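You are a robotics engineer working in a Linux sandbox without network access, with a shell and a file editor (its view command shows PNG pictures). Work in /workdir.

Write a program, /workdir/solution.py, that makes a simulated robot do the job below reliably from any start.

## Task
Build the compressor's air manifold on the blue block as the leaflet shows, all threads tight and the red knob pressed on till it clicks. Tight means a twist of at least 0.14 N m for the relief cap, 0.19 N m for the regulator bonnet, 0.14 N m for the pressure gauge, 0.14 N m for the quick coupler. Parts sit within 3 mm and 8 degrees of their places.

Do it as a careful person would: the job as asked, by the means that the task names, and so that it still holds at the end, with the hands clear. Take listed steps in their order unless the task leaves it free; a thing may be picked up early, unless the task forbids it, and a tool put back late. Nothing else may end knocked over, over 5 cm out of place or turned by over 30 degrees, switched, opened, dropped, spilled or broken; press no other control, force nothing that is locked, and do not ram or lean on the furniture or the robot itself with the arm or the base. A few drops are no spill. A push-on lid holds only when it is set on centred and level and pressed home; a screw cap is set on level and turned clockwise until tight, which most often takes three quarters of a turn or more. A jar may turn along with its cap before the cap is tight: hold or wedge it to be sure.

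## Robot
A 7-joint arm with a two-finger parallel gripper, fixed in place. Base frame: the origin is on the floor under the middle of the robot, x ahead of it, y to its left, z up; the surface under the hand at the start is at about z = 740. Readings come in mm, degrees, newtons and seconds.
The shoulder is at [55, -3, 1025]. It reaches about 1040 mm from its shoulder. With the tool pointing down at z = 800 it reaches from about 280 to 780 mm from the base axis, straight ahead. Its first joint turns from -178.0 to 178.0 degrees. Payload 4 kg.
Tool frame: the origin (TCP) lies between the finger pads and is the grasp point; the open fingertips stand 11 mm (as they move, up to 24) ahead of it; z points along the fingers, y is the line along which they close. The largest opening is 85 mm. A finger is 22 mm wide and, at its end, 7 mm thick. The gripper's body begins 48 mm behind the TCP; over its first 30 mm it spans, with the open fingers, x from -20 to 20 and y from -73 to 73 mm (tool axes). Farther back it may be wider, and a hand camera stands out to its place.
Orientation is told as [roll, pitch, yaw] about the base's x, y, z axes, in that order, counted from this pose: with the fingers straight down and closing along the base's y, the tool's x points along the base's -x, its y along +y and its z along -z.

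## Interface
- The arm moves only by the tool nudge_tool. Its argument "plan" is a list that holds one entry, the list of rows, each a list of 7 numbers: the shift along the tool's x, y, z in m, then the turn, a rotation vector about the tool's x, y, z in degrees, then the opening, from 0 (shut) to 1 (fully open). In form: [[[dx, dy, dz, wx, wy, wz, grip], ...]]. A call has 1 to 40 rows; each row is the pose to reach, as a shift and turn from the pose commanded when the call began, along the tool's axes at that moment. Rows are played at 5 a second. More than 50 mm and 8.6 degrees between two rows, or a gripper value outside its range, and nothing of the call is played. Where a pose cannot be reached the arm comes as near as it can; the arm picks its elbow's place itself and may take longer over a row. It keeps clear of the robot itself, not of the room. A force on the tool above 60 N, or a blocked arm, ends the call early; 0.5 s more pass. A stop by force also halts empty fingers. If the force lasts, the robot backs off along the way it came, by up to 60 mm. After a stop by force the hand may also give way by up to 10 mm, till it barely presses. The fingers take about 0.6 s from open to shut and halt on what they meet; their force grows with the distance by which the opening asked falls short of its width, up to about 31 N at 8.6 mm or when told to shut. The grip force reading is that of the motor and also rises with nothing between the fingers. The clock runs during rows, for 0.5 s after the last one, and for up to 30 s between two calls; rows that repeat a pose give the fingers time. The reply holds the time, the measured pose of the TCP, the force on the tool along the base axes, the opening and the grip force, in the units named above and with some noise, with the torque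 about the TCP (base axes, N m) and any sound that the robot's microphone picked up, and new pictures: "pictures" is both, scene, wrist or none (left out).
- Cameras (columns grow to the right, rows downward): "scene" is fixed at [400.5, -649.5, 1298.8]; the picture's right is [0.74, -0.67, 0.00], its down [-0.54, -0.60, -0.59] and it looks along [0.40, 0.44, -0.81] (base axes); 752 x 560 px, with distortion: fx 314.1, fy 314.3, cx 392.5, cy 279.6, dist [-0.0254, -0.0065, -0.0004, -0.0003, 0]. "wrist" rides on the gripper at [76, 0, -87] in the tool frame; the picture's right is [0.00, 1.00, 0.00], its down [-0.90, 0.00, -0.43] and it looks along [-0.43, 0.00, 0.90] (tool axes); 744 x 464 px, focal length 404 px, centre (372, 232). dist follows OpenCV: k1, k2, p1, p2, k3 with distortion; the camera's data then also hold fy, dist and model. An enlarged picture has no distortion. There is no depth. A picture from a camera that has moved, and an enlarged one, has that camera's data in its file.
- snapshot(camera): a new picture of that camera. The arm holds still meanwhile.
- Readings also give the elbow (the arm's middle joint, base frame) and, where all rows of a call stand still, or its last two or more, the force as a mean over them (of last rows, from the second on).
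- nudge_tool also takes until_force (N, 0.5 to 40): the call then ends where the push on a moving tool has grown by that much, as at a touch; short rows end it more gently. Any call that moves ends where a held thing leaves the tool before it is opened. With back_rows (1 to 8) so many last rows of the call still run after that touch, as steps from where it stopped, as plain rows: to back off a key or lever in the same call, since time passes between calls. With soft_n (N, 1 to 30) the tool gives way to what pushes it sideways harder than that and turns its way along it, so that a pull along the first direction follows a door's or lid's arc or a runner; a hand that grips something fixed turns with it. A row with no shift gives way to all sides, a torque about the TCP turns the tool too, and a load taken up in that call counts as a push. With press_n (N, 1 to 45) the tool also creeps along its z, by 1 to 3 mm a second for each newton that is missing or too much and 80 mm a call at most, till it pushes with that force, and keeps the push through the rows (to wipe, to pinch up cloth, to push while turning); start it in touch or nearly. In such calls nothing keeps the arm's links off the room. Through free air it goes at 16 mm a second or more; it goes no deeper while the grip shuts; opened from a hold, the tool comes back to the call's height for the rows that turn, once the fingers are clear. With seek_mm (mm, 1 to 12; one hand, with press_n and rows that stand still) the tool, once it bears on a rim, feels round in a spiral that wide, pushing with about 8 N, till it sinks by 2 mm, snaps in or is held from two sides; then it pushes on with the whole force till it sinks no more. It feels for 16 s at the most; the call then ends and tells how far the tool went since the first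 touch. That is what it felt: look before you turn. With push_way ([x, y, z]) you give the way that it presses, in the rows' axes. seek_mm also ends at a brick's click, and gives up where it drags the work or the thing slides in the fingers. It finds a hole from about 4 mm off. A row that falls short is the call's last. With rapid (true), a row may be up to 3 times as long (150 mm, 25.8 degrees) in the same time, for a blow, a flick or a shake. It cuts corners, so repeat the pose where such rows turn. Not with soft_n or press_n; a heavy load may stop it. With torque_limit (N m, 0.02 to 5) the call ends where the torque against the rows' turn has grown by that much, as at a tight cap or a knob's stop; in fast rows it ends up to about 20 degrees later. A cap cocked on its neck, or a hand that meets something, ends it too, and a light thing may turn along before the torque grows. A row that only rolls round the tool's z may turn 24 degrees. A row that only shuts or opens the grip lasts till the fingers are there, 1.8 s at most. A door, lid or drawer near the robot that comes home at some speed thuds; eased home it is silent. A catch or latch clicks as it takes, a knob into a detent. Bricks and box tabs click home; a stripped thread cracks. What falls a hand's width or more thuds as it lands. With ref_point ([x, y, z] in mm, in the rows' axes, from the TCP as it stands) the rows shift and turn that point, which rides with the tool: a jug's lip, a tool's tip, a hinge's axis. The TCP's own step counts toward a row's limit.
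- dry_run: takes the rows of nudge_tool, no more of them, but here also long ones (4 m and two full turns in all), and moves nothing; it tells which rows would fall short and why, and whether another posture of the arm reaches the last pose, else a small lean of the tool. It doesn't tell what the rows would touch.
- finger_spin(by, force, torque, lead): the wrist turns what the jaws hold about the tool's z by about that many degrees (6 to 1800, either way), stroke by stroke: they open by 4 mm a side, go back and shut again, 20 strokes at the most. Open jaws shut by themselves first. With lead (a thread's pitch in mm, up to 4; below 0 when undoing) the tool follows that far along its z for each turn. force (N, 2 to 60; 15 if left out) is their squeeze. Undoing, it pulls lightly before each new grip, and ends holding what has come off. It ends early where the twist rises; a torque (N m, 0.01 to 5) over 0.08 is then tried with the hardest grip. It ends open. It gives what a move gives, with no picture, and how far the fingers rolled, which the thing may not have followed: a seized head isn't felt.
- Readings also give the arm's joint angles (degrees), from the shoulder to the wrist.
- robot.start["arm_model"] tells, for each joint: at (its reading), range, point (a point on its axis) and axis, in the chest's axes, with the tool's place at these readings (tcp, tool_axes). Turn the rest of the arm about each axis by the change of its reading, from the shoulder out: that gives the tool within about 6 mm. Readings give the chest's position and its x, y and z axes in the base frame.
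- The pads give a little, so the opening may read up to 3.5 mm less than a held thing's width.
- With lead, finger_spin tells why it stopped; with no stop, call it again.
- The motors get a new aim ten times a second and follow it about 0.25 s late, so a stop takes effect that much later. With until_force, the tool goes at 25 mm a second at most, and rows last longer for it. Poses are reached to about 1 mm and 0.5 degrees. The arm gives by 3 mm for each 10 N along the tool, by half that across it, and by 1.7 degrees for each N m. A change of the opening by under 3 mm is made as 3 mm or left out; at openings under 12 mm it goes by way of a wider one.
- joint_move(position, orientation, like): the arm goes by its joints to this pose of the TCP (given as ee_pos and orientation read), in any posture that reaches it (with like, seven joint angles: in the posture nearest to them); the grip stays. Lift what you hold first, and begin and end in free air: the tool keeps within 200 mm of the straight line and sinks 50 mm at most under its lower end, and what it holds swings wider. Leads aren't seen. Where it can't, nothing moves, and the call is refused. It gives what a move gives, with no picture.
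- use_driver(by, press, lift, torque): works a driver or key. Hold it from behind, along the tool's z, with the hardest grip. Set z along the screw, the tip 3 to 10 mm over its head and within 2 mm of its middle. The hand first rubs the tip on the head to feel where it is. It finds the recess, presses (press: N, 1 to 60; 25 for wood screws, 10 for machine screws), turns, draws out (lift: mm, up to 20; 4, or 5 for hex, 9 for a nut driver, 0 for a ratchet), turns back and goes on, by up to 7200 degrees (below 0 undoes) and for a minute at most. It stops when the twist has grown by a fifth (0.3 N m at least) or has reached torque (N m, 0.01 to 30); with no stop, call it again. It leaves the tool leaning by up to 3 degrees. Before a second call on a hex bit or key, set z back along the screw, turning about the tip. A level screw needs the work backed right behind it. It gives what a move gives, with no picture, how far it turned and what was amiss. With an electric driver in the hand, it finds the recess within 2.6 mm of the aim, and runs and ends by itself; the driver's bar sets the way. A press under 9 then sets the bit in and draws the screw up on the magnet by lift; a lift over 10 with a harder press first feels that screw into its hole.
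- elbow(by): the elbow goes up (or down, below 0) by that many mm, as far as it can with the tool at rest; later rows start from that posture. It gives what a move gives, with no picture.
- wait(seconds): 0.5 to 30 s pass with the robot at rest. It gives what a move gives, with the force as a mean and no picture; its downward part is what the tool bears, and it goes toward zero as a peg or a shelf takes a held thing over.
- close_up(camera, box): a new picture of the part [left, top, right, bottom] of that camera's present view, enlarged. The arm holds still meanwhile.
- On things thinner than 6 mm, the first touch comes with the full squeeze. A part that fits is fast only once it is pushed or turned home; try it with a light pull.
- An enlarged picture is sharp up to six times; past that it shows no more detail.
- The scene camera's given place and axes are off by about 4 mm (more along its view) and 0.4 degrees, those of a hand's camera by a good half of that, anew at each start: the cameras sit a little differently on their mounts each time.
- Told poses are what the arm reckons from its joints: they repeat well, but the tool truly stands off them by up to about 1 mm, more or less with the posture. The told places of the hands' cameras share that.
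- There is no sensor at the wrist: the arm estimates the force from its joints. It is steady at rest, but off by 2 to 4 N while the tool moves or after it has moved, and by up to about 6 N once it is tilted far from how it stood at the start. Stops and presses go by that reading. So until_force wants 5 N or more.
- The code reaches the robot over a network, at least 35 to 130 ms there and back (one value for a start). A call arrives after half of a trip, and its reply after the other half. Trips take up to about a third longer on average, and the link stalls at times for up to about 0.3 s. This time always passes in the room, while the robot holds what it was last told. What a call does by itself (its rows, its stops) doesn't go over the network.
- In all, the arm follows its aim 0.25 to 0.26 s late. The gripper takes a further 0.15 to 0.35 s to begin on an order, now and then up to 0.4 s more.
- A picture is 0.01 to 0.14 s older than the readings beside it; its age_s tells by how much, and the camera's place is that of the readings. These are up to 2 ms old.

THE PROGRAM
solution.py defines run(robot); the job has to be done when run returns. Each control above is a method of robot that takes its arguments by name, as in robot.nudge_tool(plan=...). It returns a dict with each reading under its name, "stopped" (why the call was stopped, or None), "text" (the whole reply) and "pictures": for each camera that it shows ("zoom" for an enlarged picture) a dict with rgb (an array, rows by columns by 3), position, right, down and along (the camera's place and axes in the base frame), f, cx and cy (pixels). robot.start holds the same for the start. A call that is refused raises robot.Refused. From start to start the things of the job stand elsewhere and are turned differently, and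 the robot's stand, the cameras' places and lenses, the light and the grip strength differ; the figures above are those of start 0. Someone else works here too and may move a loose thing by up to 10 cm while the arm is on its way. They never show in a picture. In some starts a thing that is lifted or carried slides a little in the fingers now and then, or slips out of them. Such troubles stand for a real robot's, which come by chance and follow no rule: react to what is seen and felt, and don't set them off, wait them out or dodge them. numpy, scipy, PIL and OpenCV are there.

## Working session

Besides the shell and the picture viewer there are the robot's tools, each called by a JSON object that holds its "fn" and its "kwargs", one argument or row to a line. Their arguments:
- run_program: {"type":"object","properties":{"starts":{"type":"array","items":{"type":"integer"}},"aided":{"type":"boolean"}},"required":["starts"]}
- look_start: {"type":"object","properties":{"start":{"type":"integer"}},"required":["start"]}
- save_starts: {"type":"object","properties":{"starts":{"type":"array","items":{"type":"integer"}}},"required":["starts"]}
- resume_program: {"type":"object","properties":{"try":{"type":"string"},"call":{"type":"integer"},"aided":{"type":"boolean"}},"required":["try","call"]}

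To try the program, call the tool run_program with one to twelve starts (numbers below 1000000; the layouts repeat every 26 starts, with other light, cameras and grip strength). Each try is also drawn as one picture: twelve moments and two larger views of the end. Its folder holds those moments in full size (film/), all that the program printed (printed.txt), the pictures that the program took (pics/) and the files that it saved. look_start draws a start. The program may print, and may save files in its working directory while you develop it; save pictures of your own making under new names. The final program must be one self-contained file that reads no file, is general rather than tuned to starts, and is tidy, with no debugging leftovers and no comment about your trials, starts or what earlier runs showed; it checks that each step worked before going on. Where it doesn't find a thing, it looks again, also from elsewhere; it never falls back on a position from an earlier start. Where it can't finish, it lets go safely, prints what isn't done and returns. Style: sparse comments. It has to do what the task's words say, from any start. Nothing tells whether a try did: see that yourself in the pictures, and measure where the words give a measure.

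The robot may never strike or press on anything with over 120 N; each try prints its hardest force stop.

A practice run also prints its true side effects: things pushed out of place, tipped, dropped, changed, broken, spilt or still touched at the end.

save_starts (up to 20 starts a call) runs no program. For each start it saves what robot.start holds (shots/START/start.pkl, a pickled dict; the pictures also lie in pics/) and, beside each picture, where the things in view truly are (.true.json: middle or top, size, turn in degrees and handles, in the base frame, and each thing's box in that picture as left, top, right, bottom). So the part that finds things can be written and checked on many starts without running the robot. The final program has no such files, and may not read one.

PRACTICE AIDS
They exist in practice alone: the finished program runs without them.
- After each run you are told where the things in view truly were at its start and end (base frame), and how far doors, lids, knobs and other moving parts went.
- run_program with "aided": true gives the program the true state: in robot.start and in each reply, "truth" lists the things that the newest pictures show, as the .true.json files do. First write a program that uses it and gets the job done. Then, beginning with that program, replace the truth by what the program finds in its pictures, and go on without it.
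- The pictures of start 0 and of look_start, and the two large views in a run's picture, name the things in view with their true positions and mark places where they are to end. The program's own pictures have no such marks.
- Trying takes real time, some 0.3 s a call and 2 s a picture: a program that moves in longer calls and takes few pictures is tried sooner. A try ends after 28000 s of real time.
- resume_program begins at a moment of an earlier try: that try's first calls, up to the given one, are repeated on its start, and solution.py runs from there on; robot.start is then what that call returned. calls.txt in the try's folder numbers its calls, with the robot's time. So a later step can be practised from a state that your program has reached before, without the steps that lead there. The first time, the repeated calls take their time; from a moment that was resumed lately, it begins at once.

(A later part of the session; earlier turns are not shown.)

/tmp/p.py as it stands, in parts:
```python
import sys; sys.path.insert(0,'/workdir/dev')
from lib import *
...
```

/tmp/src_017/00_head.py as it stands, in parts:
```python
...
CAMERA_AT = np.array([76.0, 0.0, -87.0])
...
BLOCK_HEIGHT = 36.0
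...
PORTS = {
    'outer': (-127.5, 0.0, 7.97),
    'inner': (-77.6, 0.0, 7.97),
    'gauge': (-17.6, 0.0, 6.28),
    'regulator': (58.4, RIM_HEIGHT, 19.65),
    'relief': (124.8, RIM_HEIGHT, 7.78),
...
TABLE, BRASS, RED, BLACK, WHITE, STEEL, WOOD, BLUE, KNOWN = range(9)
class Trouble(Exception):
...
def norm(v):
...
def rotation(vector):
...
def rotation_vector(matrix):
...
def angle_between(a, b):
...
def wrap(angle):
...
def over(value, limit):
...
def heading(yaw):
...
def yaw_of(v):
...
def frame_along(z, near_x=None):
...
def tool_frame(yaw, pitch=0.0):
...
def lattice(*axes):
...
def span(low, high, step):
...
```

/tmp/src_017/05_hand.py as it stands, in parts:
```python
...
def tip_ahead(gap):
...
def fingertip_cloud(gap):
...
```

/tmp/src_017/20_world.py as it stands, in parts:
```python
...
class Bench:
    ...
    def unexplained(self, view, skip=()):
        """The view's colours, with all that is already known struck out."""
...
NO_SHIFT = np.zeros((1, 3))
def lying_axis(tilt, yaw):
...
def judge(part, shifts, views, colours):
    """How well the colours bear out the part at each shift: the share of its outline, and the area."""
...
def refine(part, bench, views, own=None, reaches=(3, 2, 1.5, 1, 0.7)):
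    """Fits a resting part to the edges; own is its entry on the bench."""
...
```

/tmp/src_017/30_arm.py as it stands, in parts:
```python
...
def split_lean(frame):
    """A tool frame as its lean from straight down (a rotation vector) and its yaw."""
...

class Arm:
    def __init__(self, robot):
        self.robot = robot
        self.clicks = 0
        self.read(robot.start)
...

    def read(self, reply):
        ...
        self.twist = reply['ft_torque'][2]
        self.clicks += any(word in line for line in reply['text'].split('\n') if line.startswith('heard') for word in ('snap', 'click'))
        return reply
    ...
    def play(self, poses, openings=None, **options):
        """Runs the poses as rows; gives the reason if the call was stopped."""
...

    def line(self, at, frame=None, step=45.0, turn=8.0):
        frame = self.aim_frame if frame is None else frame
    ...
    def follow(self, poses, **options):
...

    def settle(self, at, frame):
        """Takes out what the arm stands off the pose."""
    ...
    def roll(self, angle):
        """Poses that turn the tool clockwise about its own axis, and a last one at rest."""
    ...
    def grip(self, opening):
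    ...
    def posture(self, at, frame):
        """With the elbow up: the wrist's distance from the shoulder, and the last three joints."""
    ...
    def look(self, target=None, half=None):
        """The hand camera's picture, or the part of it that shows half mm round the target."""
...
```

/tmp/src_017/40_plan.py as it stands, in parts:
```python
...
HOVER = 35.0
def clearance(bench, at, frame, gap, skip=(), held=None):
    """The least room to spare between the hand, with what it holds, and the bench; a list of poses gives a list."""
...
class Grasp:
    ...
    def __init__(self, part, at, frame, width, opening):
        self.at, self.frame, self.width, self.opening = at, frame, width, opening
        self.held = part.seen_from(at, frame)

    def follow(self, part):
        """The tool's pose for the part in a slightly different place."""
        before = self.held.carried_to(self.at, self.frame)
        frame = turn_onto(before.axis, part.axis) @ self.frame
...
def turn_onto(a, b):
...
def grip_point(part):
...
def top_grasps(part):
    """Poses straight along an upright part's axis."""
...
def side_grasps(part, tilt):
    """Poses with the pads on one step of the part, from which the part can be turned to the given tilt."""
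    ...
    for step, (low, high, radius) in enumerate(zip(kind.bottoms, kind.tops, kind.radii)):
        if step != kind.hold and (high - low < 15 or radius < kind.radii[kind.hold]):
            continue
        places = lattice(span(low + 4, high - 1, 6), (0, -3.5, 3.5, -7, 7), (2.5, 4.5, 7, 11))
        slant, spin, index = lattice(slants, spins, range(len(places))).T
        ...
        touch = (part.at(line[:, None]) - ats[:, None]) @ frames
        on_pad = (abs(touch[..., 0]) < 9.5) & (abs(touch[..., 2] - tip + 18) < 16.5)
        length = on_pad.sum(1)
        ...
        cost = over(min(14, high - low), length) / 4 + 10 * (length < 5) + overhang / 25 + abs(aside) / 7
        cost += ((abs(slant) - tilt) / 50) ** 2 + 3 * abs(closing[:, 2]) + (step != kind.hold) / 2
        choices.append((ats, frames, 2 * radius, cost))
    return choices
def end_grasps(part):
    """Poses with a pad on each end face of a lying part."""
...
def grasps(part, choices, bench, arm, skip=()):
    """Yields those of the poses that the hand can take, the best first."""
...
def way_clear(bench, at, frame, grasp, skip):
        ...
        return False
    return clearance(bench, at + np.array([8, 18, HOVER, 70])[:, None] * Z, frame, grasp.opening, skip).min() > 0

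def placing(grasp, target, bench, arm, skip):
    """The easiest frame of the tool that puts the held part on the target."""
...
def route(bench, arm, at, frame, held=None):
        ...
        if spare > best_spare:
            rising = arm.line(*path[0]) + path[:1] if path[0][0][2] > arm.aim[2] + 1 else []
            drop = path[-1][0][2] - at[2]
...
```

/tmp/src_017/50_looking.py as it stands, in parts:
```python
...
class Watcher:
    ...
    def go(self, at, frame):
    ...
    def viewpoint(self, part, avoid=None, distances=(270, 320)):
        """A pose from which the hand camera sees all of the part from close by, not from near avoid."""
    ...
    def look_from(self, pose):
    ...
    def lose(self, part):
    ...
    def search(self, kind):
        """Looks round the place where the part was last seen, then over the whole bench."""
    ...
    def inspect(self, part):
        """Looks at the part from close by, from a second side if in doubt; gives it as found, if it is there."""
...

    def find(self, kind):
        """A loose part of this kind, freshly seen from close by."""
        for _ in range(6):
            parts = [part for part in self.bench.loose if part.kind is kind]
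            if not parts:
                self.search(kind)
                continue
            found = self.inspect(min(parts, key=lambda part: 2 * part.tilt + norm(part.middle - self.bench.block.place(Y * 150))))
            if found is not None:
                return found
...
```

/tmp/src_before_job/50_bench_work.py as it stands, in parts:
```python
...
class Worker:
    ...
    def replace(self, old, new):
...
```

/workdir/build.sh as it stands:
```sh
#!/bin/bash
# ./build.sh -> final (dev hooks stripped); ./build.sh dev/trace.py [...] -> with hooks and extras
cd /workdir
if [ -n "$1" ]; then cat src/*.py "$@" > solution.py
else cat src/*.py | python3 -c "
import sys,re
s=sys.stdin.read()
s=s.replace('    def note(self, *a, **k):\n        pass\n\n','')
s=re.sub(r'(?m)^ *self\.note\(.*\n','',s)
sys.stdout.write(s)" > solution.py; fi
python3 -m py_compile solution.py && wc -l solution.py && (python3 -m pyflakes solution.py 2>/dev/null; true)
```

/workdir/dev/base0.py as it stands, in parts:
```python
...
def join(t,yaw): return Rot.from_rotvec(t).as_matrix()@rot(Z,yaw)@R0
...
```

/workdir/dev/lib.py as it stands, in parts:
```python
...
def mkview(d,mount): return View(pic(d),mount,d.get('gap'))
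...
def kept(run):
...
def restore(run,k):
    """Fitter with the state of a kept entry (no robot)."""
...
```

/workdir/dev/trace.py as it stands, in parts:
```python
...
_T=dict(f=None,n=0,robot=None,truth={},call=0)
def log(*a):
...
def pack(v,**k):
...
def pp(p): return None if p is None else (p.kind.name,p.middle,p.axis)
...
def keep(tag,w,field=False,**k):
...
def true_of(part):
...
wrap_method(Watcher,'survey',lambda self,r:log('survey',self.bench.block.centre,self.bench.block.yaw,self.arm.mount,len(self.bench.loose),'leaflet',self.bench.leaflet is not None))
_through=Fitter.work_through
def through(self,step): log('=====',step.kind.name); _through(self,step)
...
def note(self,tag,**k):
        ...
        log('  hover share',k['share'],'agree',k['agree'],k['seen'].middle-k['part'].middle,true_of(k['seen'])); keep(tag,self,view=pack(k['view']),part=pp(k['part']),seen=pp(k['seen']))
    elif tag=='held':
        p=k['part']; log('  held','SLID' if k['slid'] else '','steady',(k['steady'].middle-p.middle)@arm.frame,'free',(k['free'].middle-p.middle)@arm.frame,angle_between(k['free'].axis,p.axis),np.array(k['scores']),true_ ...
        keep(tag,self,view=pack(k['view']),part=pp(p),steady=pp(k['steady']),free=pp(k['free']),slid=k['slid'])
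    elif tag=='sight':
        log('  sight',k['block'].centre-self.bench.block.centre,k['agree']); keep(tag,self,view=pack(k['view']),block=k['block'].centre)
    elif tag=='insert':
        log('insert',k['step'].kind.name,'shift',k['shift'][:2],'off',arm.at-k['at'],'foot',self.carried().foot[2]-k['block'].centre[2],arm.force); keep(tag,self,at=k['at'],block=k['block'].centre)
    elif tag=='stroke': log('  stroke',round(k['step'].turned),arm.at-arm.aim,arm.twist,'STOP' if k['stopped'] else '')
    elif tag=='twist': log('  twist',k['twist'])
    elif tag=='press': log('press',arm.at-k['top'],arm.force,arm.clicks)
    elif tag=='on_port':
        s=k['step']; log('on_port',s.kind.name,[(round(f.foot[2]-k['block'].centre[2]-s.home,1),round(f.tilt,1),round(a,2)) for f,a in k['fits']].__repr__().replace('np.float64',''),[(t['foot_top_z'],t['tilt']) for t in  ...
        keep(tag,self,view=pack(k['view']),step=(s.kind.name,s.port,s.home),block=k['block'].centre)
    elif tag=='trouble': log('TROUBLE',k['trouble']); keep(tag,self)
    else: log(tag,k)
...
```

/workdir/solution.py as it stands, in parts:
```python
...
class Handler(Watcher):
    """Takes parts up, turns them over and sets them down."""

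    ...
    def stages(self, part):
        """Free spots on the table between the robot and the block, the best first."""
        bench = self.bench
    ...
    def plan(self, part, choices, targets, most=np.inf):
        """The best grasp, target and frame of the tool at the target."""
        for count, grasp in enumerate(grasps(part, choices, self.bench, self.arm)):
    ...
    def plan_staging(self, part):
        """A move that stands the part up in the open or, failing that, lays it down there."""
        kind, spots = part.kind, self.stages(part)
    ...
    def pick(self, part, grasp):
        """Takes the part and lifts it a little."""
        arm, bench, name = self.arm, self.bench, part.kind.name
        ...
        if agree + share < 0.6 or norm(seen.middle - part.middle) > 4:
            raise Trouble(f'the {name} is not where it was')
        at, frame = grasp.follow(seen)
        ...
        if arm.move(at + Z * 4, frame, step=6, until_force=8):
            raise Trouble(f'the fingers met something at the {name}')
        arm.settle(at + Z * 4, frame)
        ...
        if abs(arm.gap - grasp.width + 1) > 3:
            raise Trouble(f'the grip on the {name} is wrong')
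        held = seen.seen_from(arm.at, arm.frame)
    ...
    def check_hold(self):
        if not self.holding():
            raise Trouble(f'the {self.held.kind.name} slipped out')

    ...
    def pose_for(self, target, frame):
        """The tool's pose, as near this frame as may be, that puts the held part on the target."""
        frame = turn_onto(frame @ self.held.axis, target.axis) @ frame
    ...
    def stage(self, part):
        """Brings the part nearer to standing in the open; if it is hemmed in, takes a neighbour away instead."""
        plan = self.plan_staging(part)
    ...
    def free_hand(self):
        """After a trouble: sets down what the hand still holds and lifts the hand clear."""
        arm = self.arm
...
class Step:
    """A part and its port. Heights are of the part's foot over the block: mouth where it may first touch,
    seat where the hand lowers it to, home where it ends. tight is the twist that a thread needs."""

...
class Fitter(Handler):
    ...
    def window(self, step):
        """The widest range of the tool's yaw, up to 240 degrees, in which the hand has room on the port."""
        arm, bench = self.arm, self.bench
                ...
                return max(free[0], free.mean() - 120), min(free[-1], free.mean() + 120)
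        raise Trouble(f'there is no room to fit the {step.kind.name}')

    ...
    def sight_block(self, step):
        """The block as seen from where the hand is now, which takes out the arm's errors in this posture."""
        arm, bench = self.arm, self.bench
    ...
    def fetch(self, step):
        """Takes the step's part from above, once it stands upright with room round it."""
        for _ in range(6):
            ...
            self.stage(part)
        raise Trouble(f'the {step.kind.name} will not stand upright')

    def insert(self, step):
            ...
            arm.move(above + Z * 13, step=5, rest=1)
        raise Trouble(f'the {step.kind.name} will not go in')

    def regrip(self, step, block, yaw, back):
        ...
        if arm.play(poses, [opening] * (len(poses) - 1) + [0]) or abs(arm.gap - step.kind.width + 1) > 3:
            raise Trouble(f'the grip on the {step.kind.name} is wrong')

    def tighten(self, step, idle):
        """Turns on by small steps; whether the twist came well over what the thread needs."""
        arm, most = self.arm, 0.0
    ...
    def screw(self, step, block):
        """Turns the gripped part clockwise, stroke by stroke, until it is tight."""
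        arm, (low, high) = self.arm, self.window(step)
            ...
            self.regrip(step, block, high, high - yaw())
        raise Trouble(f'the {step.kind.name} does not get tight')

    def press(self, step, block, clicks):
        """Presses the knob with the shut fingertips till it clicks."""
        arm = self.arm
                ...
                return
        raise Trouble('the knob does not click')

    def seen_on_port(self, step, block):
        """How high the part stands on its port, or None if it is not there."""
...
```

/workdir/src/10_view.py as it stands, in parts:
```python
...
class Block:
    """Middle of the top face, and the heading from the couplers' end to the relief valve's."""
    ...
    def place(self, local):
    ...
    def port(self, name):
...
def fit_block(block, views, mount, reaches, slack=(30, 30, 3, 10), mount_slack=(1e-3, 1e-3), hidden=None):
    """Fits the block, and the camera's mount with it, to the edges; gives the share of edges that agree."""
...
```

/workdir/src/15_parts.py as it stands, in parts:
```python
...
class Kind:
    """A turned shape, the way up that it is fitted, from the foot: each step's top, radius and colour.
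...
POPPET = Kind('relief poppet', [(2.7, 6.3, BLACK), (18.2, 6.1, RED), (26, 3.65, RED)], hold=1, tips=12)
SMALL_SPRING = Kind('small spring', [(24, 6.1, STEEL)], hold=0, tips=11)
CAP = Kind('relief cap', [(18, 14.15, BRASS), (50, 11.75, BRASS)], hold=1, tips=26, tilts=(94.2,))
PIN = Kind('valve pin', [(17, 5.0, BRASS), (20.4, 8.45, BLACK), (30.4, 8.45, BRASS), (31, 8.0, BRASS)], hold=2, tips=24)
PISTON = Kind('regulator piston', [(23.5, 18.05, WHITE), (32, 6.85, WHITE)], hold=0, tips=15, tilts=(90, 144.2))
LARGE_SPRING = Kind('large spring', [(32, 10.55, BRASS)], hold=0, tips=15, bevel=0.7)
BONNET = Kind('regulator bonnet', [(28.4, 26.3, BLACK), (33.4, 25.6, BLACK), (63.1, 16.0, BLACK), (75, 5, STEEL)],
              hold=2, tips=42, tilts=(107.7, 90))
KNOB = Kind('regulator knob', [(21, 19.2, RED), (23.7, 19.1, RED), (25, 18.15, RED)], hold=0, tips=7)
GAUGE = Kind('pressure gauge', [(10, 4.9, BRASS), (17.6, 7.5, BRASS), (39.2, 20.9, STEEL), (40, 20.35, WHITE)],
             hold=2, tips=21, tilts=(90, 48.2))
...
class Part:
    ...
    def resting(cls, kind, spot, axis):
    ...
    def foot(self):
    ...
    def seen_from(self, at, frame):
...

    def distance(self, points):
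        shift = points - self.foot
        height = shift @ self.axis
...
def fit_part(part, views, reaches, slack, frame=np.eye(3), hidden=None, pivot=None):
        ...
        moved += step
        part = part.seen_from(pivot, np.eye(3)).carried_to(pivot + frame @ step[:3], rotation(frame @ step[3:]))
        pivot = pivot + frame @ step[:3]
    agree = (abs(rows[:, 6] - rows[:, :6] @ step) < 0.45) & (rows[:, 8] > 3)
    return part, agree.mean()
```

```bash
cd /workdir && python3 - <<'E'
def sub(f,a,b):
    s=open(f).read(); assert s.count(a)==1,(f,a,s.count(a)); open(f,'w').write(s.replace(a,b))
f='src/15_parts.py'
sub(f,"(50, 11.75, BRASS)], hold=1, tips=26,","(50, 11.75, BRASS)], hold=0, tips=8,")
sub(f,'''    def distance(self, points):
        shift = points - self.foot''','''    def moved(self, shift, turn=np.zeros(3), pivot=None):
        pivot = self.middle if pivot is None else pivot
        return self.seen_from(pivot, np.eye(3)).carried_to(pivot + shift, rotation(turn))

    def distance(self, points):
        shift = points - self.foot''')
sub(f,'''        part = part.seen_from(pivot, np.eye(3)).carried_to(pivot + frame @ step[:3], rotation(frame @ step[3:]))
        pivot = pivot + frame @ step[:3]
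''','''        part, pivot = part.moved(frame @ step[:3], frame @ step[3:], pivot), pivot + frame @ step[:3]
''')
f='src/30_arm.py'
sub(f,'''class Arm:
''','''def between(start, end, step, turn=8.4):
    """Poses in even steps after the start, up to the end."""
    shift, spin = end[0] - start[0], rotation_vector(start[1].T @ end[1])
    count = int(max(1, np.ceil(norm(shift) / step), np.ceil(norm(spin) / turn)))
    return [(start[0] + shift * k / count, start[1] @ rotation(spin * k / count)) for k in range(1, count + 1)]


class Arm:
''')
s=open(f).read()
a=s.index("    def line(self"); b=s.index("    def settle(")
s=s[:a]+'''    def follow(self, poses, step=48.0, **options):
        starts = [(self.aim, self.aim_frame)] + poses
        poses = [pose for start, end in zip(starts, poses) for pose in between(start, end, step)]
        for k in range(0, len(poses), 20):
            stopped = self.play(poses[k:k + 20], **options)
            if stopped:
                return stopped

    def move(self, at, frame=None, step=45.0, rest=0, **options):
        return self.follow([(at, self.aim_frame if frame is None else frame)] * (1 + rest), step, **options)

'''+s[b:]
open(f,'w').write(s)
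f='src/40_plan.py'
sub(f,"rising = arm.line(*path[0]) + path[:1] if","rising = path[:1] * 2 if")
sub(f,'''        if step != kind.hold and (high - low < 15 or radius < kind.radii[kind.hold]):
            continue
        places = lattice(span(low + 4, high - 1, 6), (0, -3.5, 3.5, -7, 7), (2.5, 4.5, 7, 11))''','''        if step != kind.hold and high - low < 17.5:
            continue
        places = lattice(span(low + 4, high - 1, 2.5 if kind.length < 30 else 6), (0, -3.5, 3.5, -7, 7), (2.5, 4.5, 7, 11))''')
sub(f,"on_pad = (abs(touch[..., 0]) < 9.5) & (abs(touch[..., 2] - tip + 18) < 16.5)","on_pad = (abs(touch[..., 0]) < 10) & (abs(touch[..., 2] - tip + 18) < 17)")
sub(f,'''(step != kind.hold) / 2
''','''(step != kind.hold) / 4
        if tilt < 45:
            lowest = (ats + tip * along - part.foot) @ part.axis - 11 * abs(frames[..., 0] @ part.axis)
            cost += over(1.5, lowest) / 2 + 10 * (lowest < -1.7)
''')
sub(f,'''        self.held = part.seen_from(at, frame)

''','''        self.held = part.seen_from(at, frame)
        tips = at + fingertip_cloud(opening) @ frame.T
        self.hover = max(HOVER, np.vstack(part.clouds())[:, 2].max() + 6 - tips[:, 2].min())

''')
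sub(f,"np.array([8, 18, HOVER, 70])","np.array([8, 18, HOVER, 50, 70])")
E
cat > src/60_handling.py <<'E'

# ---------------------------------------------------------------- handling parts

class Handler(Watcher):
    """Takes parts up, turns them over and sets them down."""

    def __init__(self, robot):
        super().__init__(robot)
        self.grasp = None

    def stages(self, part):
        """Free spots on the table between the robot and the block, the best first."""
        bench = self.bench
        local = lattice(span(-210, 210, 30), (130, 150, 170), (-BLOCK_HEIGHT,))
        spots = bench.block.place(local)
        room = np.full(len(spots), 150.0)
        for other in bench.loose:
            if other is not part:
                room = np.minimum(room, norm((spots - other.middle) * [1, 1, 0]) - other.reach)
        return spots[np.argsort(abs(local[:, 0]) / 5 + abs(local[:, 1] - 150) / 2 - room)[:3]]

    def plan(self, part, choices, targets, most=np.inf):
        """The best grasp, target and frame of the tool at the target."""
        for count, grasp in enumerate(grasps(part, choices, self.bench, self.arm)):
            if count > 40 or grasp.cost > most:
                return None
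            for target in targets:
                frame = placing(grasp, target, self.bench, self.arm, [part])
                if frame is not None:
                    return grasp, target, frame

    def plan_staging(self, part):
        """A move that stands the part up in the open or, failing that, lays it down there."""
        kind, spots = part.kind, self.stages(part)
        tilt = kind.tilts[0]
        standing = [Part.standing(kind, spot + Z * drop) for drop in (0, 1.5, 3) for spot in spots[:2]]
        lying = [Part.resting(kind, spot, lying_axis(tilt, self.bench.block.yaw + yaw)) for spot in spots[:2] for yaw in (0, 180)]
        in_the_open = norm((part.middle - spots[0]) * [1, 1, 0]) < 35 or part.tilt < 30
        plan = self.plan(part, top_grasps(part), standing[:2]) if part.tilt < 10 else None
        return (plan or self.plan(part, side_grasps(part, 0), standing, np.inf if in_the_open else 6)
                or self.plan(part, side_grasps(part, tilt), lying) or self.plan(part, end_grasps(part), lying))

    def pick(self, part, grasp):
        """Takes the part and lifts it a little."""
        arm, bench, name = self.arm, self.bench, part.kind.name
        self.go(grasp.at + Z * grasp.hover, grasp.frame)
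        arm.settle(grasp.at + Z * grasp.hover, grasp.frame)
        view = arm.look(part.middle, part.reach + 10)
        seen, agree = refine(part, bench, [view], part, (2, 1.5, 1, 0.7, 0.5))
        share = judge(seen, NO_SHIFT, [view], [bench.unexplained(view, [part])])[0][0]
        self.note('hover', share=share, agree=agree, part=part, seen=seen, view=view)
        if agree < 0.35 or agree + share < 0.5 or norm(seen.middle - part.middle) > 4:
            raise Trouble(f'the {name} is not where it was')
        at, frame = grasp.follow(seen)
        arm.play([(at + Z * grasp.hover, frame)] * 3, [grasp.opening] * 3)
        if arm.move(at + Z * 4, frame, step=6, until_force=8):
            raise Trouble(f'the fingers met something at the {name}')
        arm.settle(at + Z * 4, frame)
        arm.move(at, frame, step=2, rest=1, until_force=8)
        arm.grip(0)
        if abs(arm.gap - grasp.width + 0.5) > 3:
            raise Trouble(f'the grip on the {name} is wrong')
        held = seen.seen_from(arm.at, arm.frame)
        axis = held.axis * [1, 0, 1] if abs(held.axis[1]) < 0.7 else Y * held.axis[1]
        self.held, self.grasp = Part(part.kind, held.middle * [1, 0, 1], axis), grasp
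        self.lose(part)
        arm.move(arm.aim + Z * 20, step=7, rest=1)
        self.check_hold()

    def note(self, *a, **k):
        pass

    def carried(self):
        return self.held.carried_to(self.arm.at, self.arm.frame)

    def holding(self):
        return self.held is not None and self.arm.gap > 3.5

    def check_hold(self):
        if not self.holding():
            raise Trouble(f'the {self.held.kind.name} slipped out')

    def look_at_held(self):
        """Corrects the held part's place in the hand, where it may have slid down or tipped."""
        arm, part = self.arm, self.carried()
        self.check_hold()
        view = arm.look(part.middle, part.reach + 15)
        colours = [view.colours(self.bench.shade)]
        across = np.cross(arm.frame[:, 1], -Z)
        axes = frame_along(np.cross(across, arm.frame[:, 1]), across)
        pads = arm.at + arm.frame[:, 2] * (tip_ahead(arm.gap) - 5)

        def best(tips, tipping):
            guesses = [(part.moved(axes[:, 2] * slid, axes[:, 1] * tip, pads), slid or tip) for slid in (0, 3, 6, 10) for tip in tips]
            fits = [fit_part(guess, [view], (3, 2, 1.5, 1, 0.7, 0.5), (0.1, 0.7, 2, 0.2, tipping, 0.2), axes, pivot=pads) for guess, _ in guesses]
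            scores = [agree + judge(seen, NO_SHIFT, [view], colours)[0][0] - 0.04 * bool(far) for (seen, agree), (_, far) in zip(fits, guesses)]
            return fits[np.argmax(scores)][0], max(scores)

        (seen, score), (tipped, tipped_score) = best((0,), 0.05), best((0, -10, 10), 4)
        shift = (seen.middle - part.middle) @ axes
        seen = part.moved(axes @ [0, shift[1], shift[2] - np.clip(shift[2], -1.2, 1.2)])
        if angle_between(tipped.axis, part.axis) > 4 and tipped_score > score + 0.05:
            seen = tipped
        self.note('held', view=view, part=part, seen=seen, shift=shift, tipped=tipped, scores=(score, tipped_score))
        self.held = seen.seen_from(arm.at, arm.frame)

    def pose_for(self, target, frame):
        """The tool's pose, as near this frame as may be, that puts the held part on the target."""
        frame = turn_onto(frame @ self.held.axis, target.axis) @ frame
        return target.middle - frame @ self.held.middle, frame

    def release(self, opening, rise=HOVER):
        arm = self.arm
        self.held = None
        arm.grip(opening)
        arm.move(arm.aim + Z * rise, step=9, rest=1)

    def set_down(self, target, frame):
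        arm = self.arm
        at, frame = self.pose_for(target, frame)
        self.go(at + Z * 18, frame)
        self.look_at_held()
        at, frame = self.pose_for(target, frame)
        arm.settle(at + Z * 15, frame)
        arm.move(at + Z * 4, step=3, until_force=8) or arm.move(at - Z * 1.5, step=0.8, rest=1, until_force=5)
        self.check_hold()
        self.bench.loose.append(Part.resting(target.kind, target.middle * [1, 1, 0] + Z * self.bench.table, target.axis))
        self.release(self.grasp.opening, self.grasp.hover)

    def stage(self, part):
        """Brings the part nearer to standing in the open; if it is hemmed in, takes a neighbour away instead."""
        plan, name = self.plan_staging(part), part.kind.name
        neighbours = [other for other in self.bench.loose if other is not part and norm(other.middle - part.middle) < 130]
        for other in sorted(neighbours, key=lambda other: norm(other.middle - part.middle) - other.reach):
            if plan:
                break
            part = self.inspect(other)
            plan = part and self.plan_staging(part)
        if not plan:
            raise Trouble(f'there is no way to take the {name}')
        grasp, target, frame = plan
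        self.pick(part, grasp)
        self.set_down(target, frame)

    def free_hand(self):
        """After a trouble: sets down what the hand still holds and lifts the hand clear."""
        arm = self.arm
        if self.holding():
            part = self.carried()
            axis = Z if part.tilt < 45 else lying_axis(part.kind.tilts[0], yaw_of(part.axis))
            try:
                arm.move(arm.at + Z * 20, step=7)
                return self.set_down(Part.resting(part.kind, self.stages(None)[0], axis), arm.frame)
            except Trouble:
                if self.holding():
                    arm.move(arm.aim * [1, 1, 0] + Z * self.bench.table, step=2, until_force=6)
        if self.held is not None:
            self.last_seen[self.held.kind] = self.carried().middle
        self.release(max(arm.opening, min(85.0, arm.gap + 8)))

E
cat > src/90_job.py <<'E'

# ---------------------------------------------------------------- the job

class Step:
    """A part and its port. Heights are of the part's foot over the block: mouth where it may first touch,
    seat where the hand lowers it to, home where it ends. tight is the twist that a thread needs."""

    def __init__(self, kind, port, mouth, seat, home, turns=0, tight=0.0):
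        self.kind, self.port, self.mouth, self.seat, self.home = kind, port, mouth, seat, home
        self.turns, self.tight = turns, tight
        self.part, self.block, self.turned, self.done = None, None, 0.0, False

    def standing(self, block, height):
        return Part.standing(self.kind, block.port(self.port) + Z * height)

    def height(self):
        """Where the foot is after the turns so far."""
        return np.interp(self.turned, (0, 360 * self.turns), (self.seat, self.home))


def leaflet_steps():
    return [Step(POPPET, 'relief', 14, 6, 6),
            Step(SMALL_SPRING, 'relief', 32, 23.9, 23.9),
            Step(CAP, 'relief', 48, 9.2, 3.2, turns=4, tight=0.14),
            Step(PIN, 'regulator', 5, -9.5, -12),
            Step(PISTON, 'regulator', 19, 6.1, 6.1),
            Step(LARGE_SPRING, 'regulator', 38, 28.9, 28.9),
            Step(BONNET, 'regulator', 61, 9.3, 3.3, turns=3, tight=0.19),
            Step(KNOB, 'regulator', 78.3, 68.5, 66.2),
            Step(GAUGE, 'gauge', 0, -5.1, -9.1, turns=4, tight=0.14),
            Step(COUPLER, 'inner', 0, -4.1, -8.1, turns=4, tight=0.14),
            Step(COUPLER, 'outer', 0, -4.1, -8.1, turns=4, tight=0.14)]


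class Fitter(Handler):
    def __init__(self, robot):
        super().__init__(robot)
        self.steps = leaflet_steps()

    def stack(self, step):
        """The steps whose parts stand on this step's port, from the bottom up."""
        return [other for other in self.steps if other.port == step.port and other.part is not None]

    def window(self, step):
        """The widest range of the tool's yaw, up to 240 degrees, in which the hand has room on the port."""
        arm, bench = self.arm, self.bench
        at = grip_point(step.standing(bench.block, step.home if step.turns else step.seat))
        yaws = yaw_of(at - arm.shoulder) + 180 + span(-150, 150, 10)
        ats, frames = np.tile(at, (len(yaws), 1)), np.array([tool_frame(yaw) for yaw in yaws])
        skip = [other.part for other in self.stack(step)] + bench.fittings
        room = np.minimum(*(clearance(bench, ats, frames, step.kind.width + extra, skip) for extra in (0, 8)))
        for least in (1.0, -1.5):
            runs, count = ndimage.label(room > least)
            free = yaws[runs == np.bincount(runs)[1:].argmax() + 1] if count else []
            if len(free) > (3 if step.turns else 0):
                return max(free[0], free.mean() - 120), min(free[-1], free.mean() + 120)
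        raise Trouble(f'there is no room to fit the {step.kind.name}')

    def working_frame(self, step):
        low, high = self.window(step)
        middle = (low + high) / 2
        near = np.clip(middle + wrap(split_lean(self.arm.frame)[1] - middle), max(low, middle - 70), min(high, middle + 70))
        return tool_frame(high if step.turns else near)

    def sight_block(self, step):
        """The block as seen from where the hand is now, which takes out the arm's errors in this posture."""
        arm, bench = self.arm, self.bench
        view = arm.look(bench.block.port(step.port), 70)
        hiders = bench.fitted + bench.loose + ([self.carried()] if self.held is not None else [])
        block, _, agree = fit_block(bench.block, [view], arm.mount, (2, 1.5, 1, 0.7, 0.5), (1, 1, 0.01, 0.01),
                                    hidden=lambda eye, points: np.any([part.hides(eye, points, -0.7) for part in hiders], 0))
        self.note('sight', view=view, block=block, agree=agree)
        step.block = block if agree > 0.3 else bench.block

    def clear_round(self, step):
        """Moves away the parts that the hand could no longer take once this step's part stands on its port."""
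        bench, kind = self.bench, step.kind
        post = Part.standing(Kind('post', list(zip(kind.tops + 5, kind.radii + 4, kind.colours))), bench.block.port(step.port) + Z * step.home)
        for _ in range(8):
            bench.fitted.append(post)
            near = [part for part in bench.loose if norm((part.middle - post.middle)[:2]) < 130]
            own = self.next_of(kind)
            hemmed = next((part for part in near if part is not own and not self.plan_staging(part)), None)
            bench.fitted.pop()
            if hemmed is None:
                return
            self.note('hemmed', name=hemmed.kind.name)
            hemmed = self.inspect(hemmed)
            if hemmed is not None:
                self.stage(hemmed)

    def fetch(self, step):
        """Takes the step's part from above, once it stands upright with room round it."""
        for _ in range(5):
            part = self.find(step.kind)
            grasp = next(grasps(part, top_grasps(part), self.bench, self.arm), None) if part.tilt < 10 else None
            if grasp:
                return self.pick(part, grasp)
            self.stage(part)
        raise Trouble(f'the {step.kind.name} will not stand upright')

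    def lower(self, at):
        """Goes down to this place, or as far as a firm push takes the held part."""
        arm = self.arm
        for _ in range(6):
            if not arm.move(arm.aim * [1, 1, 0] + Z * at[2], step=1.5, rest=1, until_force=6):
                return
            self.check_hold()
            touch = arm.at[2]
            arm.move(arm.aim - Z * 7, step=1.5, rest=2)
            sunk = touch - arm.at[2]
            arm.move(arm.aim * [1, 1, 0] + Z * (arm.at[2] - 0.5), rest=1)
            if sunk < 2 or arm.at[2] < at[2] + 0.5:
                return

    def insert(self, step):
        """Lowers the held part onto its seat, trying round the port if it lands on the rim."""
        arm, frame = self.arm, self.working_frame(step)
        at, frame = self.pose_for(step.standing(self.bench.block, step.mouth + 18), frame)
        self.go(at, frame)
        arm.settle(at, frame)
        self.sight_block(step)
        height, skip = step.mouth, [other.part for other in self.stack(step)]
        for shift in [np.zeros(3)] + [heading(yaw) * radius for radius in (1.1, 2.1) for yaw in (0, 180, 90, 270)]:
            self.look_at_held()
            at, frame = self.pose_for(step.standing(step.block, step.seat), frame)
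            if angle_between(frame[:, 2], -Z) > 12:
                break
            above = at + shift + Z * (height - step.seat + 4)
            arm.move(above, frame, step=3, until_force=8)
            arm.settle(above, frame)
            self.lower(at - Z * np.clip(clearance(self.bench, at, frame, step.kind.width + 8, skip), 0, 4))
            self.check_hold()
            self.note('insert', step=step, at=at, shift=shift)
            height = self.carried().foot[2] - step.block.centre[2]
            if height < step.seat + (2.7 if step.turns else 3.5):
                step.part, self.held = step.standing(self.bench.block, step.home), None
                return self.bench.fitted.append(step.part)
            arm.move(arm.aim + Z * 5, step=2.5, rest=1)
        raise Trouble(f'the {step.kind.name} will not go in')

    def take_hold(self, step):
        """Grips a part that already stands on its thread."""
        arm, frame = self.arm, self.working_frame(step)
        rise = Z * (step.kind.length - step.kind.tips + 15)
        self.go(grip_point(step.standing(self.bench.block, step.seat)) + rise, frame)
        self.sight_block(step)
        at = grip_point(step.standing(step.block, step.height()))
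        arm.grip(step.kind.width + 8)
        arm.settle(at + rise, frame)
        if arm.move(at, step=4, rest=1, until_force=8):
            raise Trouble(f'the fingers met something at the {step.kind.name}')
        arm.grip(0)

    def regrip(self, step, yaw, back):
        """Opens, goes back to the yaw at the height that the thread has come to, and grips again; gives the idle twist."""
        arm, opening = self.arm, step.kind.width + 8
        at = grip_point(step.standing(step.block, step.height()))
        arm.play([(arm.aim * [1, 1, 0] + Z * arm.at[2], arm.aim_frame)] * 3, [arm.opening, opening, opening])
        idle = arm.twist
        poses = [(at, arm.aim_frame)] + [(at, frame) for _, frame in arm.roll(-back - 3)] + [(at, tool_frame(yaw))] * 3
        if arm.play(poses, [opening] * (len(poses) - 1) + [0]) or abs(arm.gap - step.kind.width + 0.5) > 3:
            raise Trouble(f'the grip on the {step.kind.name} is wrong')
        return idle

    def tighten(self, step, idle):
        """Turns on by small steps; whether the twist came well over what the thread needs."""
        arm, most = self.arm, 0.0
        for _ in range(15):
            arm.play(arm.roll(2))
            most = max(most, arm.twist - idle)
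            self.note('twist', twist=arm.twist - idle)
            if most > step.tight + 0.35:
                break
        return most > step.tight + 0.08

    def screw(self, step):
        """Turns the gripped part clockwise, stroke by stroke, until it is tight."""
        arm, (low, high) = self.arm, self.window(step)
        middle, full = (low + high) / 2, 360 * step.turns
        idle, stops = [], 0

        def yaw():
            return middle + wrap(split_lean(arm.aim_frame)[1] - middle)

        if angle_between(arm.frame[:, 2], -Z) > 2 or norm((arm.at - step.block.port(step.port))[:2]) > 2:
            self.regrip(step, high, high - yaw())
        for _ in range(int((full + 360) / (high - low)) + 10):
            start, pressed = yaw(), arm.aim - Z * 2
            stopped = arm.play([(pressed, arm.aim_frame)] + [(pressed, frame) for _, frame in arm.roll(start - low)], torque_limit=0.3)
            step.turned += start - yaw()
            stops = stops + 1 if stopped and start - yaw() < 60 else int(bool(stopped))
            self.note('stroke', step=step, stopped=stopped)
            idle.append(self.regrip(step, high, high - yaw()))
            if stops >= (2 if step.turned > full - 90 else 6) or step.turned > full + 120:
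                if self.tighten(step, np.median(idle)):
                    return
        raise Trouble(f'the {step.kind.name} does not get tight')

    def press(self, step):
        """Presses the knob with the shut fingertips till it clicks."""
        arm, frame = self.arm, self.working_frame(step)
        top = step.standing(step.block, step.seat).at(step.kind.length) + Z * tip_ahead(0)
        self.go(top + Z * 20, frame)
        arm.grip(0)
        for force in (30, 40):
            arm.move(top + Z * 8, step=8)
            arm.move(top - Z * 22, step=1.5, until_force=force) or arm.move(top - Z * 32, step=1.5, until_force=8)
            self.note('press', step=step, top=top)
            arm.move(top + Z * 25, step=6)
            if arm.clicked:
                return arm.grip(step.kind.width + 8)
        raise Trouble('the knob does not click')

    def height_on_port(self, step):
        """How high the part stands on its port as seen from here, or None if it is not there."""
        block = step.block
        part = step.standing(block, step.home)
        view = self.arm.look(part.middle, part.reach + 15)
        colours = [view.colours(self.bench.shade)]
        rim = block.centre[2] + (PORTS[step.port][1] if step.kind is not PIN else 5) + 0.5
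        fits = [fit_part(part.moved(Z * rise), [view], (2, 1.5, 1, 0.7, 0.5), (0.5, 0.5, 3, 2, 2, 0.1),
                         hidden=lambda eye, points: points[:, 2] < rim) for rise in (0, 3, 6)]
        scores = [agree + judge(seen, NO_SHIFT, [view], colours)[0][0] for seen, agree in fits]
        self.note('on_port', step=step, view=view, fits=fits, scores=scores)
        best = np.argmax(np.array(scores) - [0, 0.15, 0.25])
        return fits[best][0].foot[2] - block.centre[2] if scores[best] > 0.55 else None

    def audit(self, step):
        """Looks at the step's port and takes up again those steps whose parts are not on it."""
        for top in reversed(self.stack(step)):
            eye = None
            for _ in range(2):
                pose = self.viewpoint(top.part, eye, (200, 270))
                self.look_from(pose)
                if self.height_on_port(top) is not None:
                    return
                eye = pose[0] + pose[1] @ CAMERA_AT
            self.bench.fitted.remove(top.part)
            self.last_seen[top.kind] = top.part.middle
            top.part, top.turned, top.done = None, 0.0, False

    def fit(self, step):
        if step.part is None:
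            self.clear_round(step)
            self.fetch(step)
            self.arm.clicked = False
            self.insert(step)
        elif step.turns:
            self.take_hold(step)
        if step.turns:
            self.screw(step)
        self.release(step.kind.width + 8, max(HOVER, step.kind.length - step.kind.tips + 8))
        if step.kind is KNOB:
            self.press(step)
        height = self.height_on_port(step)
        if height is None or height > step.home + 4:
            raise Trouble(f'the {step.kind.name} does not sit on its port')
        step.done = True

    def pending(self):
        return [step for step in self.steps if not step.done]

    def build(self):
        troubles, shaken = dict.fromkeys(self.steps, 0), None
        while self.pending():
            try:
                if shaken is not None:
                    self.free_hand()
                    self.audit(shaken)
                step, shaken = self.pending()[0], None
                self.note('step', step=step)
                self.fit(step)
            except (Trouble, self.robot.Refused) as trouble:
                self.note('trouble', trouble=trouble)
                troubles[step] += 1
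                shaken = step
                if troubles[step] > 7:
                    raise

    def withdraw(self):
        arm, block = self.arm, self.bench.block
        home = block.place([0, 170, 200])
        self.go(home, tool_frame(yaw_of(home - arm.shoulder) + 180))


def run(robot):
    fitter = Fitter(robot)
    for stage in (fitter.survey, fitter.build, fitter.free_hand, fitter.withdraw):
        try:
            stage()
        except (Trouble, robot.Refused) as trouble:
            print(f'Trouble: {trouble}.')
            if fitter.bench is None:
                break
    if fitter.pending():
        print('Not done:', ', '.join(step.kind.name for step in fitter.pending()))

E
python3 - <<'E'
import os; os.chdir('/workdir')
def sub(f,a,b):
    s=open(f).read(); assert s.count(a)==1,(f,a,s.count(a)); open(f,'w').write(s.replace(a,b))
f='src/30_arm.py'
sub(f,"self.clicks = 0","self.clicked = False")
sub(f,"self.clicks += any(","self.clicked |= any(")
f='src/50_looking.py'
sub(f,'''    def find(self, kind):
        """A loose part of this kind, freshly seen from close by."""
        for _ in range(6):
            parts = [part for part in self.bench.loose if part.kind is kind]
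            if not parts:
                self.search(kind)
                continue
            found = self.inspect(min(parts, key=lambda part: 2 * part.tilt + norm(part.middle - self.bench.block.place(Y * 150))))
''','''    def next_of(self, kind):
        """The loose part of this kind that is nearest to standing in the open."""
        return min((part for part in self.bench.loose if part.kind is kind), default=None,
                   key=lambda part: 2 * part.tilt + norm(part.middle - self.bench.block.place(Y * 150)))

    def find(self, kind):
        """A loose part of this kind, freshly seen from close by."""
        for _ in range(6):
            part = self.next_of(kind)
            found = self.search(kind) if part is None else self.inspect(part)
''')
f='dev/trace.py'
s=open(f).read()
a=s.index("_through=Fitter"); b=s.index("def note(")
s=s[:a]+s[b:]
a=s.index("    elif tag=='held'"); b=s.index("    elif tag=='sight'")
s=s[:a]+'''    elif tag=='held':
        p=k['part']; log('  held','SLID' if norm(k['seen'].middle-p.middle)>1.5 or angle_between(k['seen'].axis,p.axis)>1 else '',k['shift'],'tip',angle_between(k['tipped'].axis,p.axis),np.array(k['scores']),true_of(p),'gap',arm.gap)
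        keep(tag,self,view=pack(k['view']),part=pp(p),steady=pp(k['seen']))
    elif tag=='step': log('=====',k['step'].kind.name)
'''+s[b:]
s=s.replace("self.carried().foot[2]-k['block'].centre[2],arm.force); keep(tag,self,at=k['at'],block=k['block'].centre)","self.carried().foot[2]-k['step'].block.centre[2]-k['step'].seat,arm.force); keep(tag,self,at=k['at'])")
s=s.replace("arm.clicks","arm.clicked")
a=s.index("    elif tag=='on_port'"); b=s.index("    elif tag=='trouble'")
s=s[:a]+'''    elif tag=='on_port':
        s=k['step']; log('on_port',s.kind.name,np.array([(f.foot[2]-s.block.centre[2]-s.home,a,c) for (f,a),c in zip(k['fits'],k['scores'])]).ravel(),[(t['foot_top_z'],t['tilt']) for t in _T['truth'] if t['name']==s.kind.name and norm((t['centre']-s.block.port(s.port))[:2])<20])
        keep(tag,self,view=pack(k['view']),step=(s.kind.name,s.port,s.home),block=s.block.centre)
'''+s[b:]
open(f,'w').write(s)
E
./build.sh dev/trace.py; python3 /tmp/p.py | head -12
```

```text
1876 solution.py
[ 461.7450184  -131.61317505  747.14189418] [-3.46374849e-03  9.99994001e-01  4.06790323e-06] 741.1416100565635
0 8.65 slant 45 [ 5.5 -0.  23.2] tip z 2.6 clear 2.1 0.9 True
1 9.01 slant 45 [ 5.5 -0.  23.2] tip z 2.6 clear 1.9 0.9 True
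2 9.16 slant 45 [ 7.   0.  21.7] tip z 0.5 clear 0.0 0.9 False
3 9.19 slant 53 [ 5.3 -0.  23. ] tip z 1.3 clear 0.8 0.9 True
4 9.52 slant 45 [ 7.   0.  21.7] tip z 0.5 clear -0.2 0.9 False
5 9.54 slant 53 [ 5.3 -0.  23. ] tip z 1.3 clear 0.6 0.9 True
6 9.65 slant 45 [ 5.5 -0.  23.2] tip z 2.6 clear 1.9 0.9 True
7 9.76 slant 53 [-5.3  0.  23. ] tip z 1.3 clear -6.7 0.0 False
```

```bash
cd /workdir && python3 - <<'E'
def sub(f,a,b):
    s=open(f).read(); assert s.count(a)==1,(f,a,s.count(a)); open(f,'w').write(s.replace(a,b))
f='src/60_handling.py'
sub(f,'''    def plan_staging(self, part):
        """A move that stands the part up in the open or, failing that, lays it down there."""''','''    def plan_staging(self, part, choosy=True):
        """A move that stands the part up in the open or, if that is awkward or cannot be done, lays it down there."""''')
sub(f,'''        in_the_open = norm((part.middle - spots[0]) * [1, 1, 0]) < 35 or part.tilt < 30
''','')
sub(f,"standing, np.inf if in_the_open else 6)","standing, 6 if choosy else np.inf)")
sub(f,'''or self.plan(part, side_grasps(part, tilt), lying) or self.plan(part, end_grasps(part), lying))''','''or self.plan(part, side_grasps(part, tilt), lying) or self.plan(part, end_grasps(part), lying))''')
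sub(f,"    def stage(self, part):","    def stage(self, part, choosy=True):")
sub(f,"plan, name = self.plan_staging(part), part.kind.name","plan, name = self.plan_staging(part, choosy), part.kind.name")
f='src/90_job.py'
sub(f,'''        for _ in range(5):
            part = self.find(step.kind)''','''        for count in range(6):
            part = self.find(step.kind)''')
sub(f,"            self.stage(part)\n        raise","            self.stage(part, choosy=count == 0)\n        raise")
s=open(f).read()
a=s.index("    def height_on_port"); b=s.index("    def pending")
s=s[:a]+'''    def seen_on_port(self, step):
        """The part as it stands on its port, seen from here; None if it is not there."""
        part = step.standing(step.block, step.home)
        view = self.arm.look(part.middle, part.reach + 15)
        colours = [view.colours(self.bench.shade)]
        rim = step.block.centre[2] + min(step.mouth, PORTS[step.port][1]) + 0.5
        fits = [fit_part(part.moved(Z * rise), [view], (2, 1.5, 1, 0.7, 0.5), (0.5, 0.5, 3, 2, 2, 0.1),
                         hidden=lambda eye, points: points[:, 2] < rim) for rise in (0, 3, 6, 9)]
        scores = np.array([agree + judge(seen, NO_SHIFT, [view], colours)[0][0] for seen, agree in fits])
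        self.note('on_port', step=step, view=view, fits=fits, scores=scores)
        return fits[np.argmax(scores - [0, 0.1, 0.25, 0.25])][0] if scores.max() > 0.55 else None

    def audit(self, step):
        """Looks at the step's port and takes up again those steps whose parts do not sit on it."""
        bench = self.bench
        for top in reversed(self.stack(step)):
            if top.done and top.turns:
                return
            eye, seen = None, None
            for _ in range(2):
                at, frame = self.viewpoint(top.part, eye, (200, 270))
                self.look_from((at, frame))
                eye, seen = at + frame @ CAMERA_AT, self.seen_on_port(top) or seen
                if top.seated(seen):
                    return
            bench.fitted.remove(top.part)
            self.last_seen[top.kind] = top.part.middle
            top.part, top.turned, top.done = None, 0.0, False
            if seen is not None:
                return bench.loose.append(seen)

    def fit(self, step):
        if step.part is None:
            self.clear_round(step)
            self.fetch(step)
            self.arm.clicked = False
            self.insert(step)
        elif step.turns:
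            self.take_hold(step)
        if step.turns:
            self.screw(step)
        self.release(step.kind.width + 8, max(HOVER, step.kind.length - step.kind.tips + 8))
        if step.kind is KNOB:
            self.press(step)
        elif not step.turns and not step.seated(self.seen_on_port(step)):
            raise Trouble(f'the {step.kind.name} does not sit on its port')
        step.done = True

'''+s[b:]
open(f,'w').write(s)
sub(f,'''    def height(self):
''','''    def seated(self, part):
        return part is not None and part.foot[2] - self.block.centre[2] < self.seat + (2.7 if self.turns else 3.5)

    def height(self):
''')
sub(f,'''            height = self.carried().foot[2] - step.block.centre[2]
            if height < step.seat + (2.7 if step.turns else 3.5):
                step.part, self.held = step.standing(self.bench.block, step.home), None
                return self.bench.fitted.append(step.part)
''','''            if step.seated(self.carried()):
                step.part, self.held = step.standing(self.bench.block, step.home), None
                return self.bench.fitted.append(step.part)
            height = self.carried().foot[2] - step.block.centre[2]
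''')
E
cat > /tmp/q.py <<'E'
import sys; sys.path.insert(0,'/workdir/dev')
from lib import *
np.set_printoptions(precision=2,suppress=True,linewidth=220)
steps=leaflet_steps()
for run in sys.argv[1:]:
    for k in kept(run):
        if k['tag']!='on_port': continue
        w=restore(run,k); v=mkview(k['view'],k['state']['mount']); w.arm.look=lambda *a:v
        i=[j for j,s in enumerate(steps) if s.kind.name==k['step'][0]][0]
        out=[]
        for s in steps[i:i+2]:
            if s.port!=steps[i].port: continue
            s.block=Block(k['block'],k['state']['block'][1]); got={}
            w.note=lambda tag,**kk:got.update(kk)
            p=w.seen_on_port(s); out+=[s.kind.name[-6:],None if p is None else round(p.foot[2]-k['block'][2]-s.home,1),got['scores']]
        print(run[-1],*out)
E
python3 /tmp/q.py 017_start{1,5,8,9} | sort -k2,2
```

```text
5  gauge 0.8 [1.43 1.6  1.58 1.02]
8  gauge -0.9 [1.31 1.32 1.42 0.83]
5 bonnet -0.6 [1.67 1.66 1.41 1.14] r knob None [-0.46 -0.47 -0.44 -0.48]
8 bonnet -0.7 [1.67 1.64 1.28 1.24] r knob None [-0.3  -0.27 -0.26 -0.24]
1 ef cap 0.4 [1.43 1.44 1.11 1.04]
5 ef cap -0.9 [1.54 1.5  1.05 0.96]
8 ef cap 0.3 [1.5  1.52 1.54 1.  ]
9 ef cap 0.7 [1.53 1.53 1.53 1.09]
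5 oupler -0.7 [1.28 1.29 0.67 0.66]
1 piston -1.0 [1.32 1.3  0.71 0.63] spring None [-0.53 -0.56 -0.54 -0.65]
5 piston -1.2 [1.38 1.37 0.77 0.79] spring None [-0.52 -0.59 -0.54 -0.6 ]
8 piston 0.1 [1.63 1.63 1.17 0.94] spring None [-0.29 -0.27 -0.28 -0.3 ]
9 piston -0.9 [1.48 1.47 0.78 0.71] spring None [-0.38 -0.38 -0.37 -0.46]
1 poppet 0.8 [1.18 1.16 0.88 0.82] spring None [-0.34 -0.48 -0.41 -0.4 ]
5 poppet 0.4 [1.24 1.25 0.86 0.76] spring None [-0.32 -0.42 -0.43 -0.44]
8 poppet 0.1 [1.1  1.17 0.9  0.78] spring None [-0.28 -0.37 -0.33 -0.24]
9 poppet 0.8 [1.16 1.13 0.83 0.76] spring None [-0.27 -0.38 -0.39 -0.44]
5 r knob -0.2 [1.87 1.87 1.87 1.15]
8 r knob 0.8 [1.72 1.8  1.81 1.24]
1 spring -0.2 [0.96 0.84 0.68 0.69] ef cap None [-0.19 -0.2  -0.16 -0.3 ]
1 spring 1.7 [1.47 1.44 1.34 1.27] bonnet None [ 0.03  0.02  0.03 -0.05]
5 spring -0.1 [1.32 1.23 1.03 0.91] ef cap None [-0.05 -0.07 -0.1  -0.15]
5 spring -1.5 [1.57 1.4  1.34 1.07] bonnet None [-0.02 -0.05 -0.06 -0.1 ]
8 spring 0.1 [1.31 1.25 0.91 0.84] ef cap None [-0.08 -0.08 -0.04 -0.07]
8 spring 1.6 [1.29 1.34 1.22 1.08] bonnet None [0.04 0.03 0.06 0.01]
9 spring -0.9 [1.13 1.02 0.88 0.73] ef cap None [-0.12 -0.15 -0.1  -0.16]
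9 spring 0.4 [1.5  1.48 1.32 1.23] bonnet None [ 0.02  0.02  0.02 -0.03]
1 ve pin 0.6 [1.49 1.47 0.91 0.74] piston None [0.25 0.18 0.17 0.15]
5 ve pin 0.8 [1.42 1.45 1.47 0.81] piston None [0.43 0.44 0.3  0.2 ]
8 ve pin 0.3 [1.32 1.32 1.31 0.62] piston 0.8 [0.63 0.68 0.52 0.53]
9 ve pin 0.9 [1.35 1.36 1.39 0.68] piston 0.9 [0.63 0.61 0.48 0.49]
```

```bash
cd /workdir && sed -i 's/if scores.max() > 0.55 else None/if scores.max() > 0.75 else None/' src/90_job.py && ./build.sh dev/trace.py && cat > /tmp/q.py <<'E'
import sys,time; sys.path.insert(0,'/workdir/dev')
from lib import *
run='017_start8'; K=kept(run)
k=[k for k in K if k['tag']=='on_port'][5]; w=restore(run,k); w.steps=leaflet_steps()
w.note=lambda tag,**kk:print(tag,{a:b for a,b in kk.items() if a in('name','shift','scores')})
class Stop(Exception): pass
def insp(p): raise Stop
w.inspect=insp
t=time.time()
try: w.clear_round(w.steps[6])
except Stop: pass
print(time.time()-t)
k=[k for k in K if k['tag']=='held'][3]; w=restore(run,k); v=mkview(k['view'],k['state']['mount']); w.arm.look=lambda *a:v
w.note=lambda tag,**kk:print(tag,{a:b for a,b in kk.items() if a in('name','shift','scores')})
t=time.time(); w.look_at_held(); print(time.time()-t)
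w.held=w.held.moved(Z*-5); w.look_at_held()
w.steps=leaflet_steps()
print([np.round(w.window(s)) for s in w.steps])
E
python3 /tmp/q.py
```

```text
1880 solution.py
0.9339802265167236
held {'shift': array([ 5.73784482e-03, -4.30136046e-02,  9.74072272e+00]), 'scores': (np.float64(0.48108321580235763), np.float64(0.8696582400159526))}
0.18501925468444824
held {'shift': array([-0.00038337, -0.05165329,  0.03611803]), 'scores': (np.float64(0.20057471716540984), np.float64(0.8818713570756521))}
[array([ 59., 299.]), array([ 59., 299.]), array([ 59., 299.]), array([ 52., 292.]), array([ 52., 292.]), array([ 52., 292.]), array([ 52., 292.]), array([ 52., 292.]), array([ 45., 285.]), array([ 39., 279.]), array([ 34., 274.])]
```

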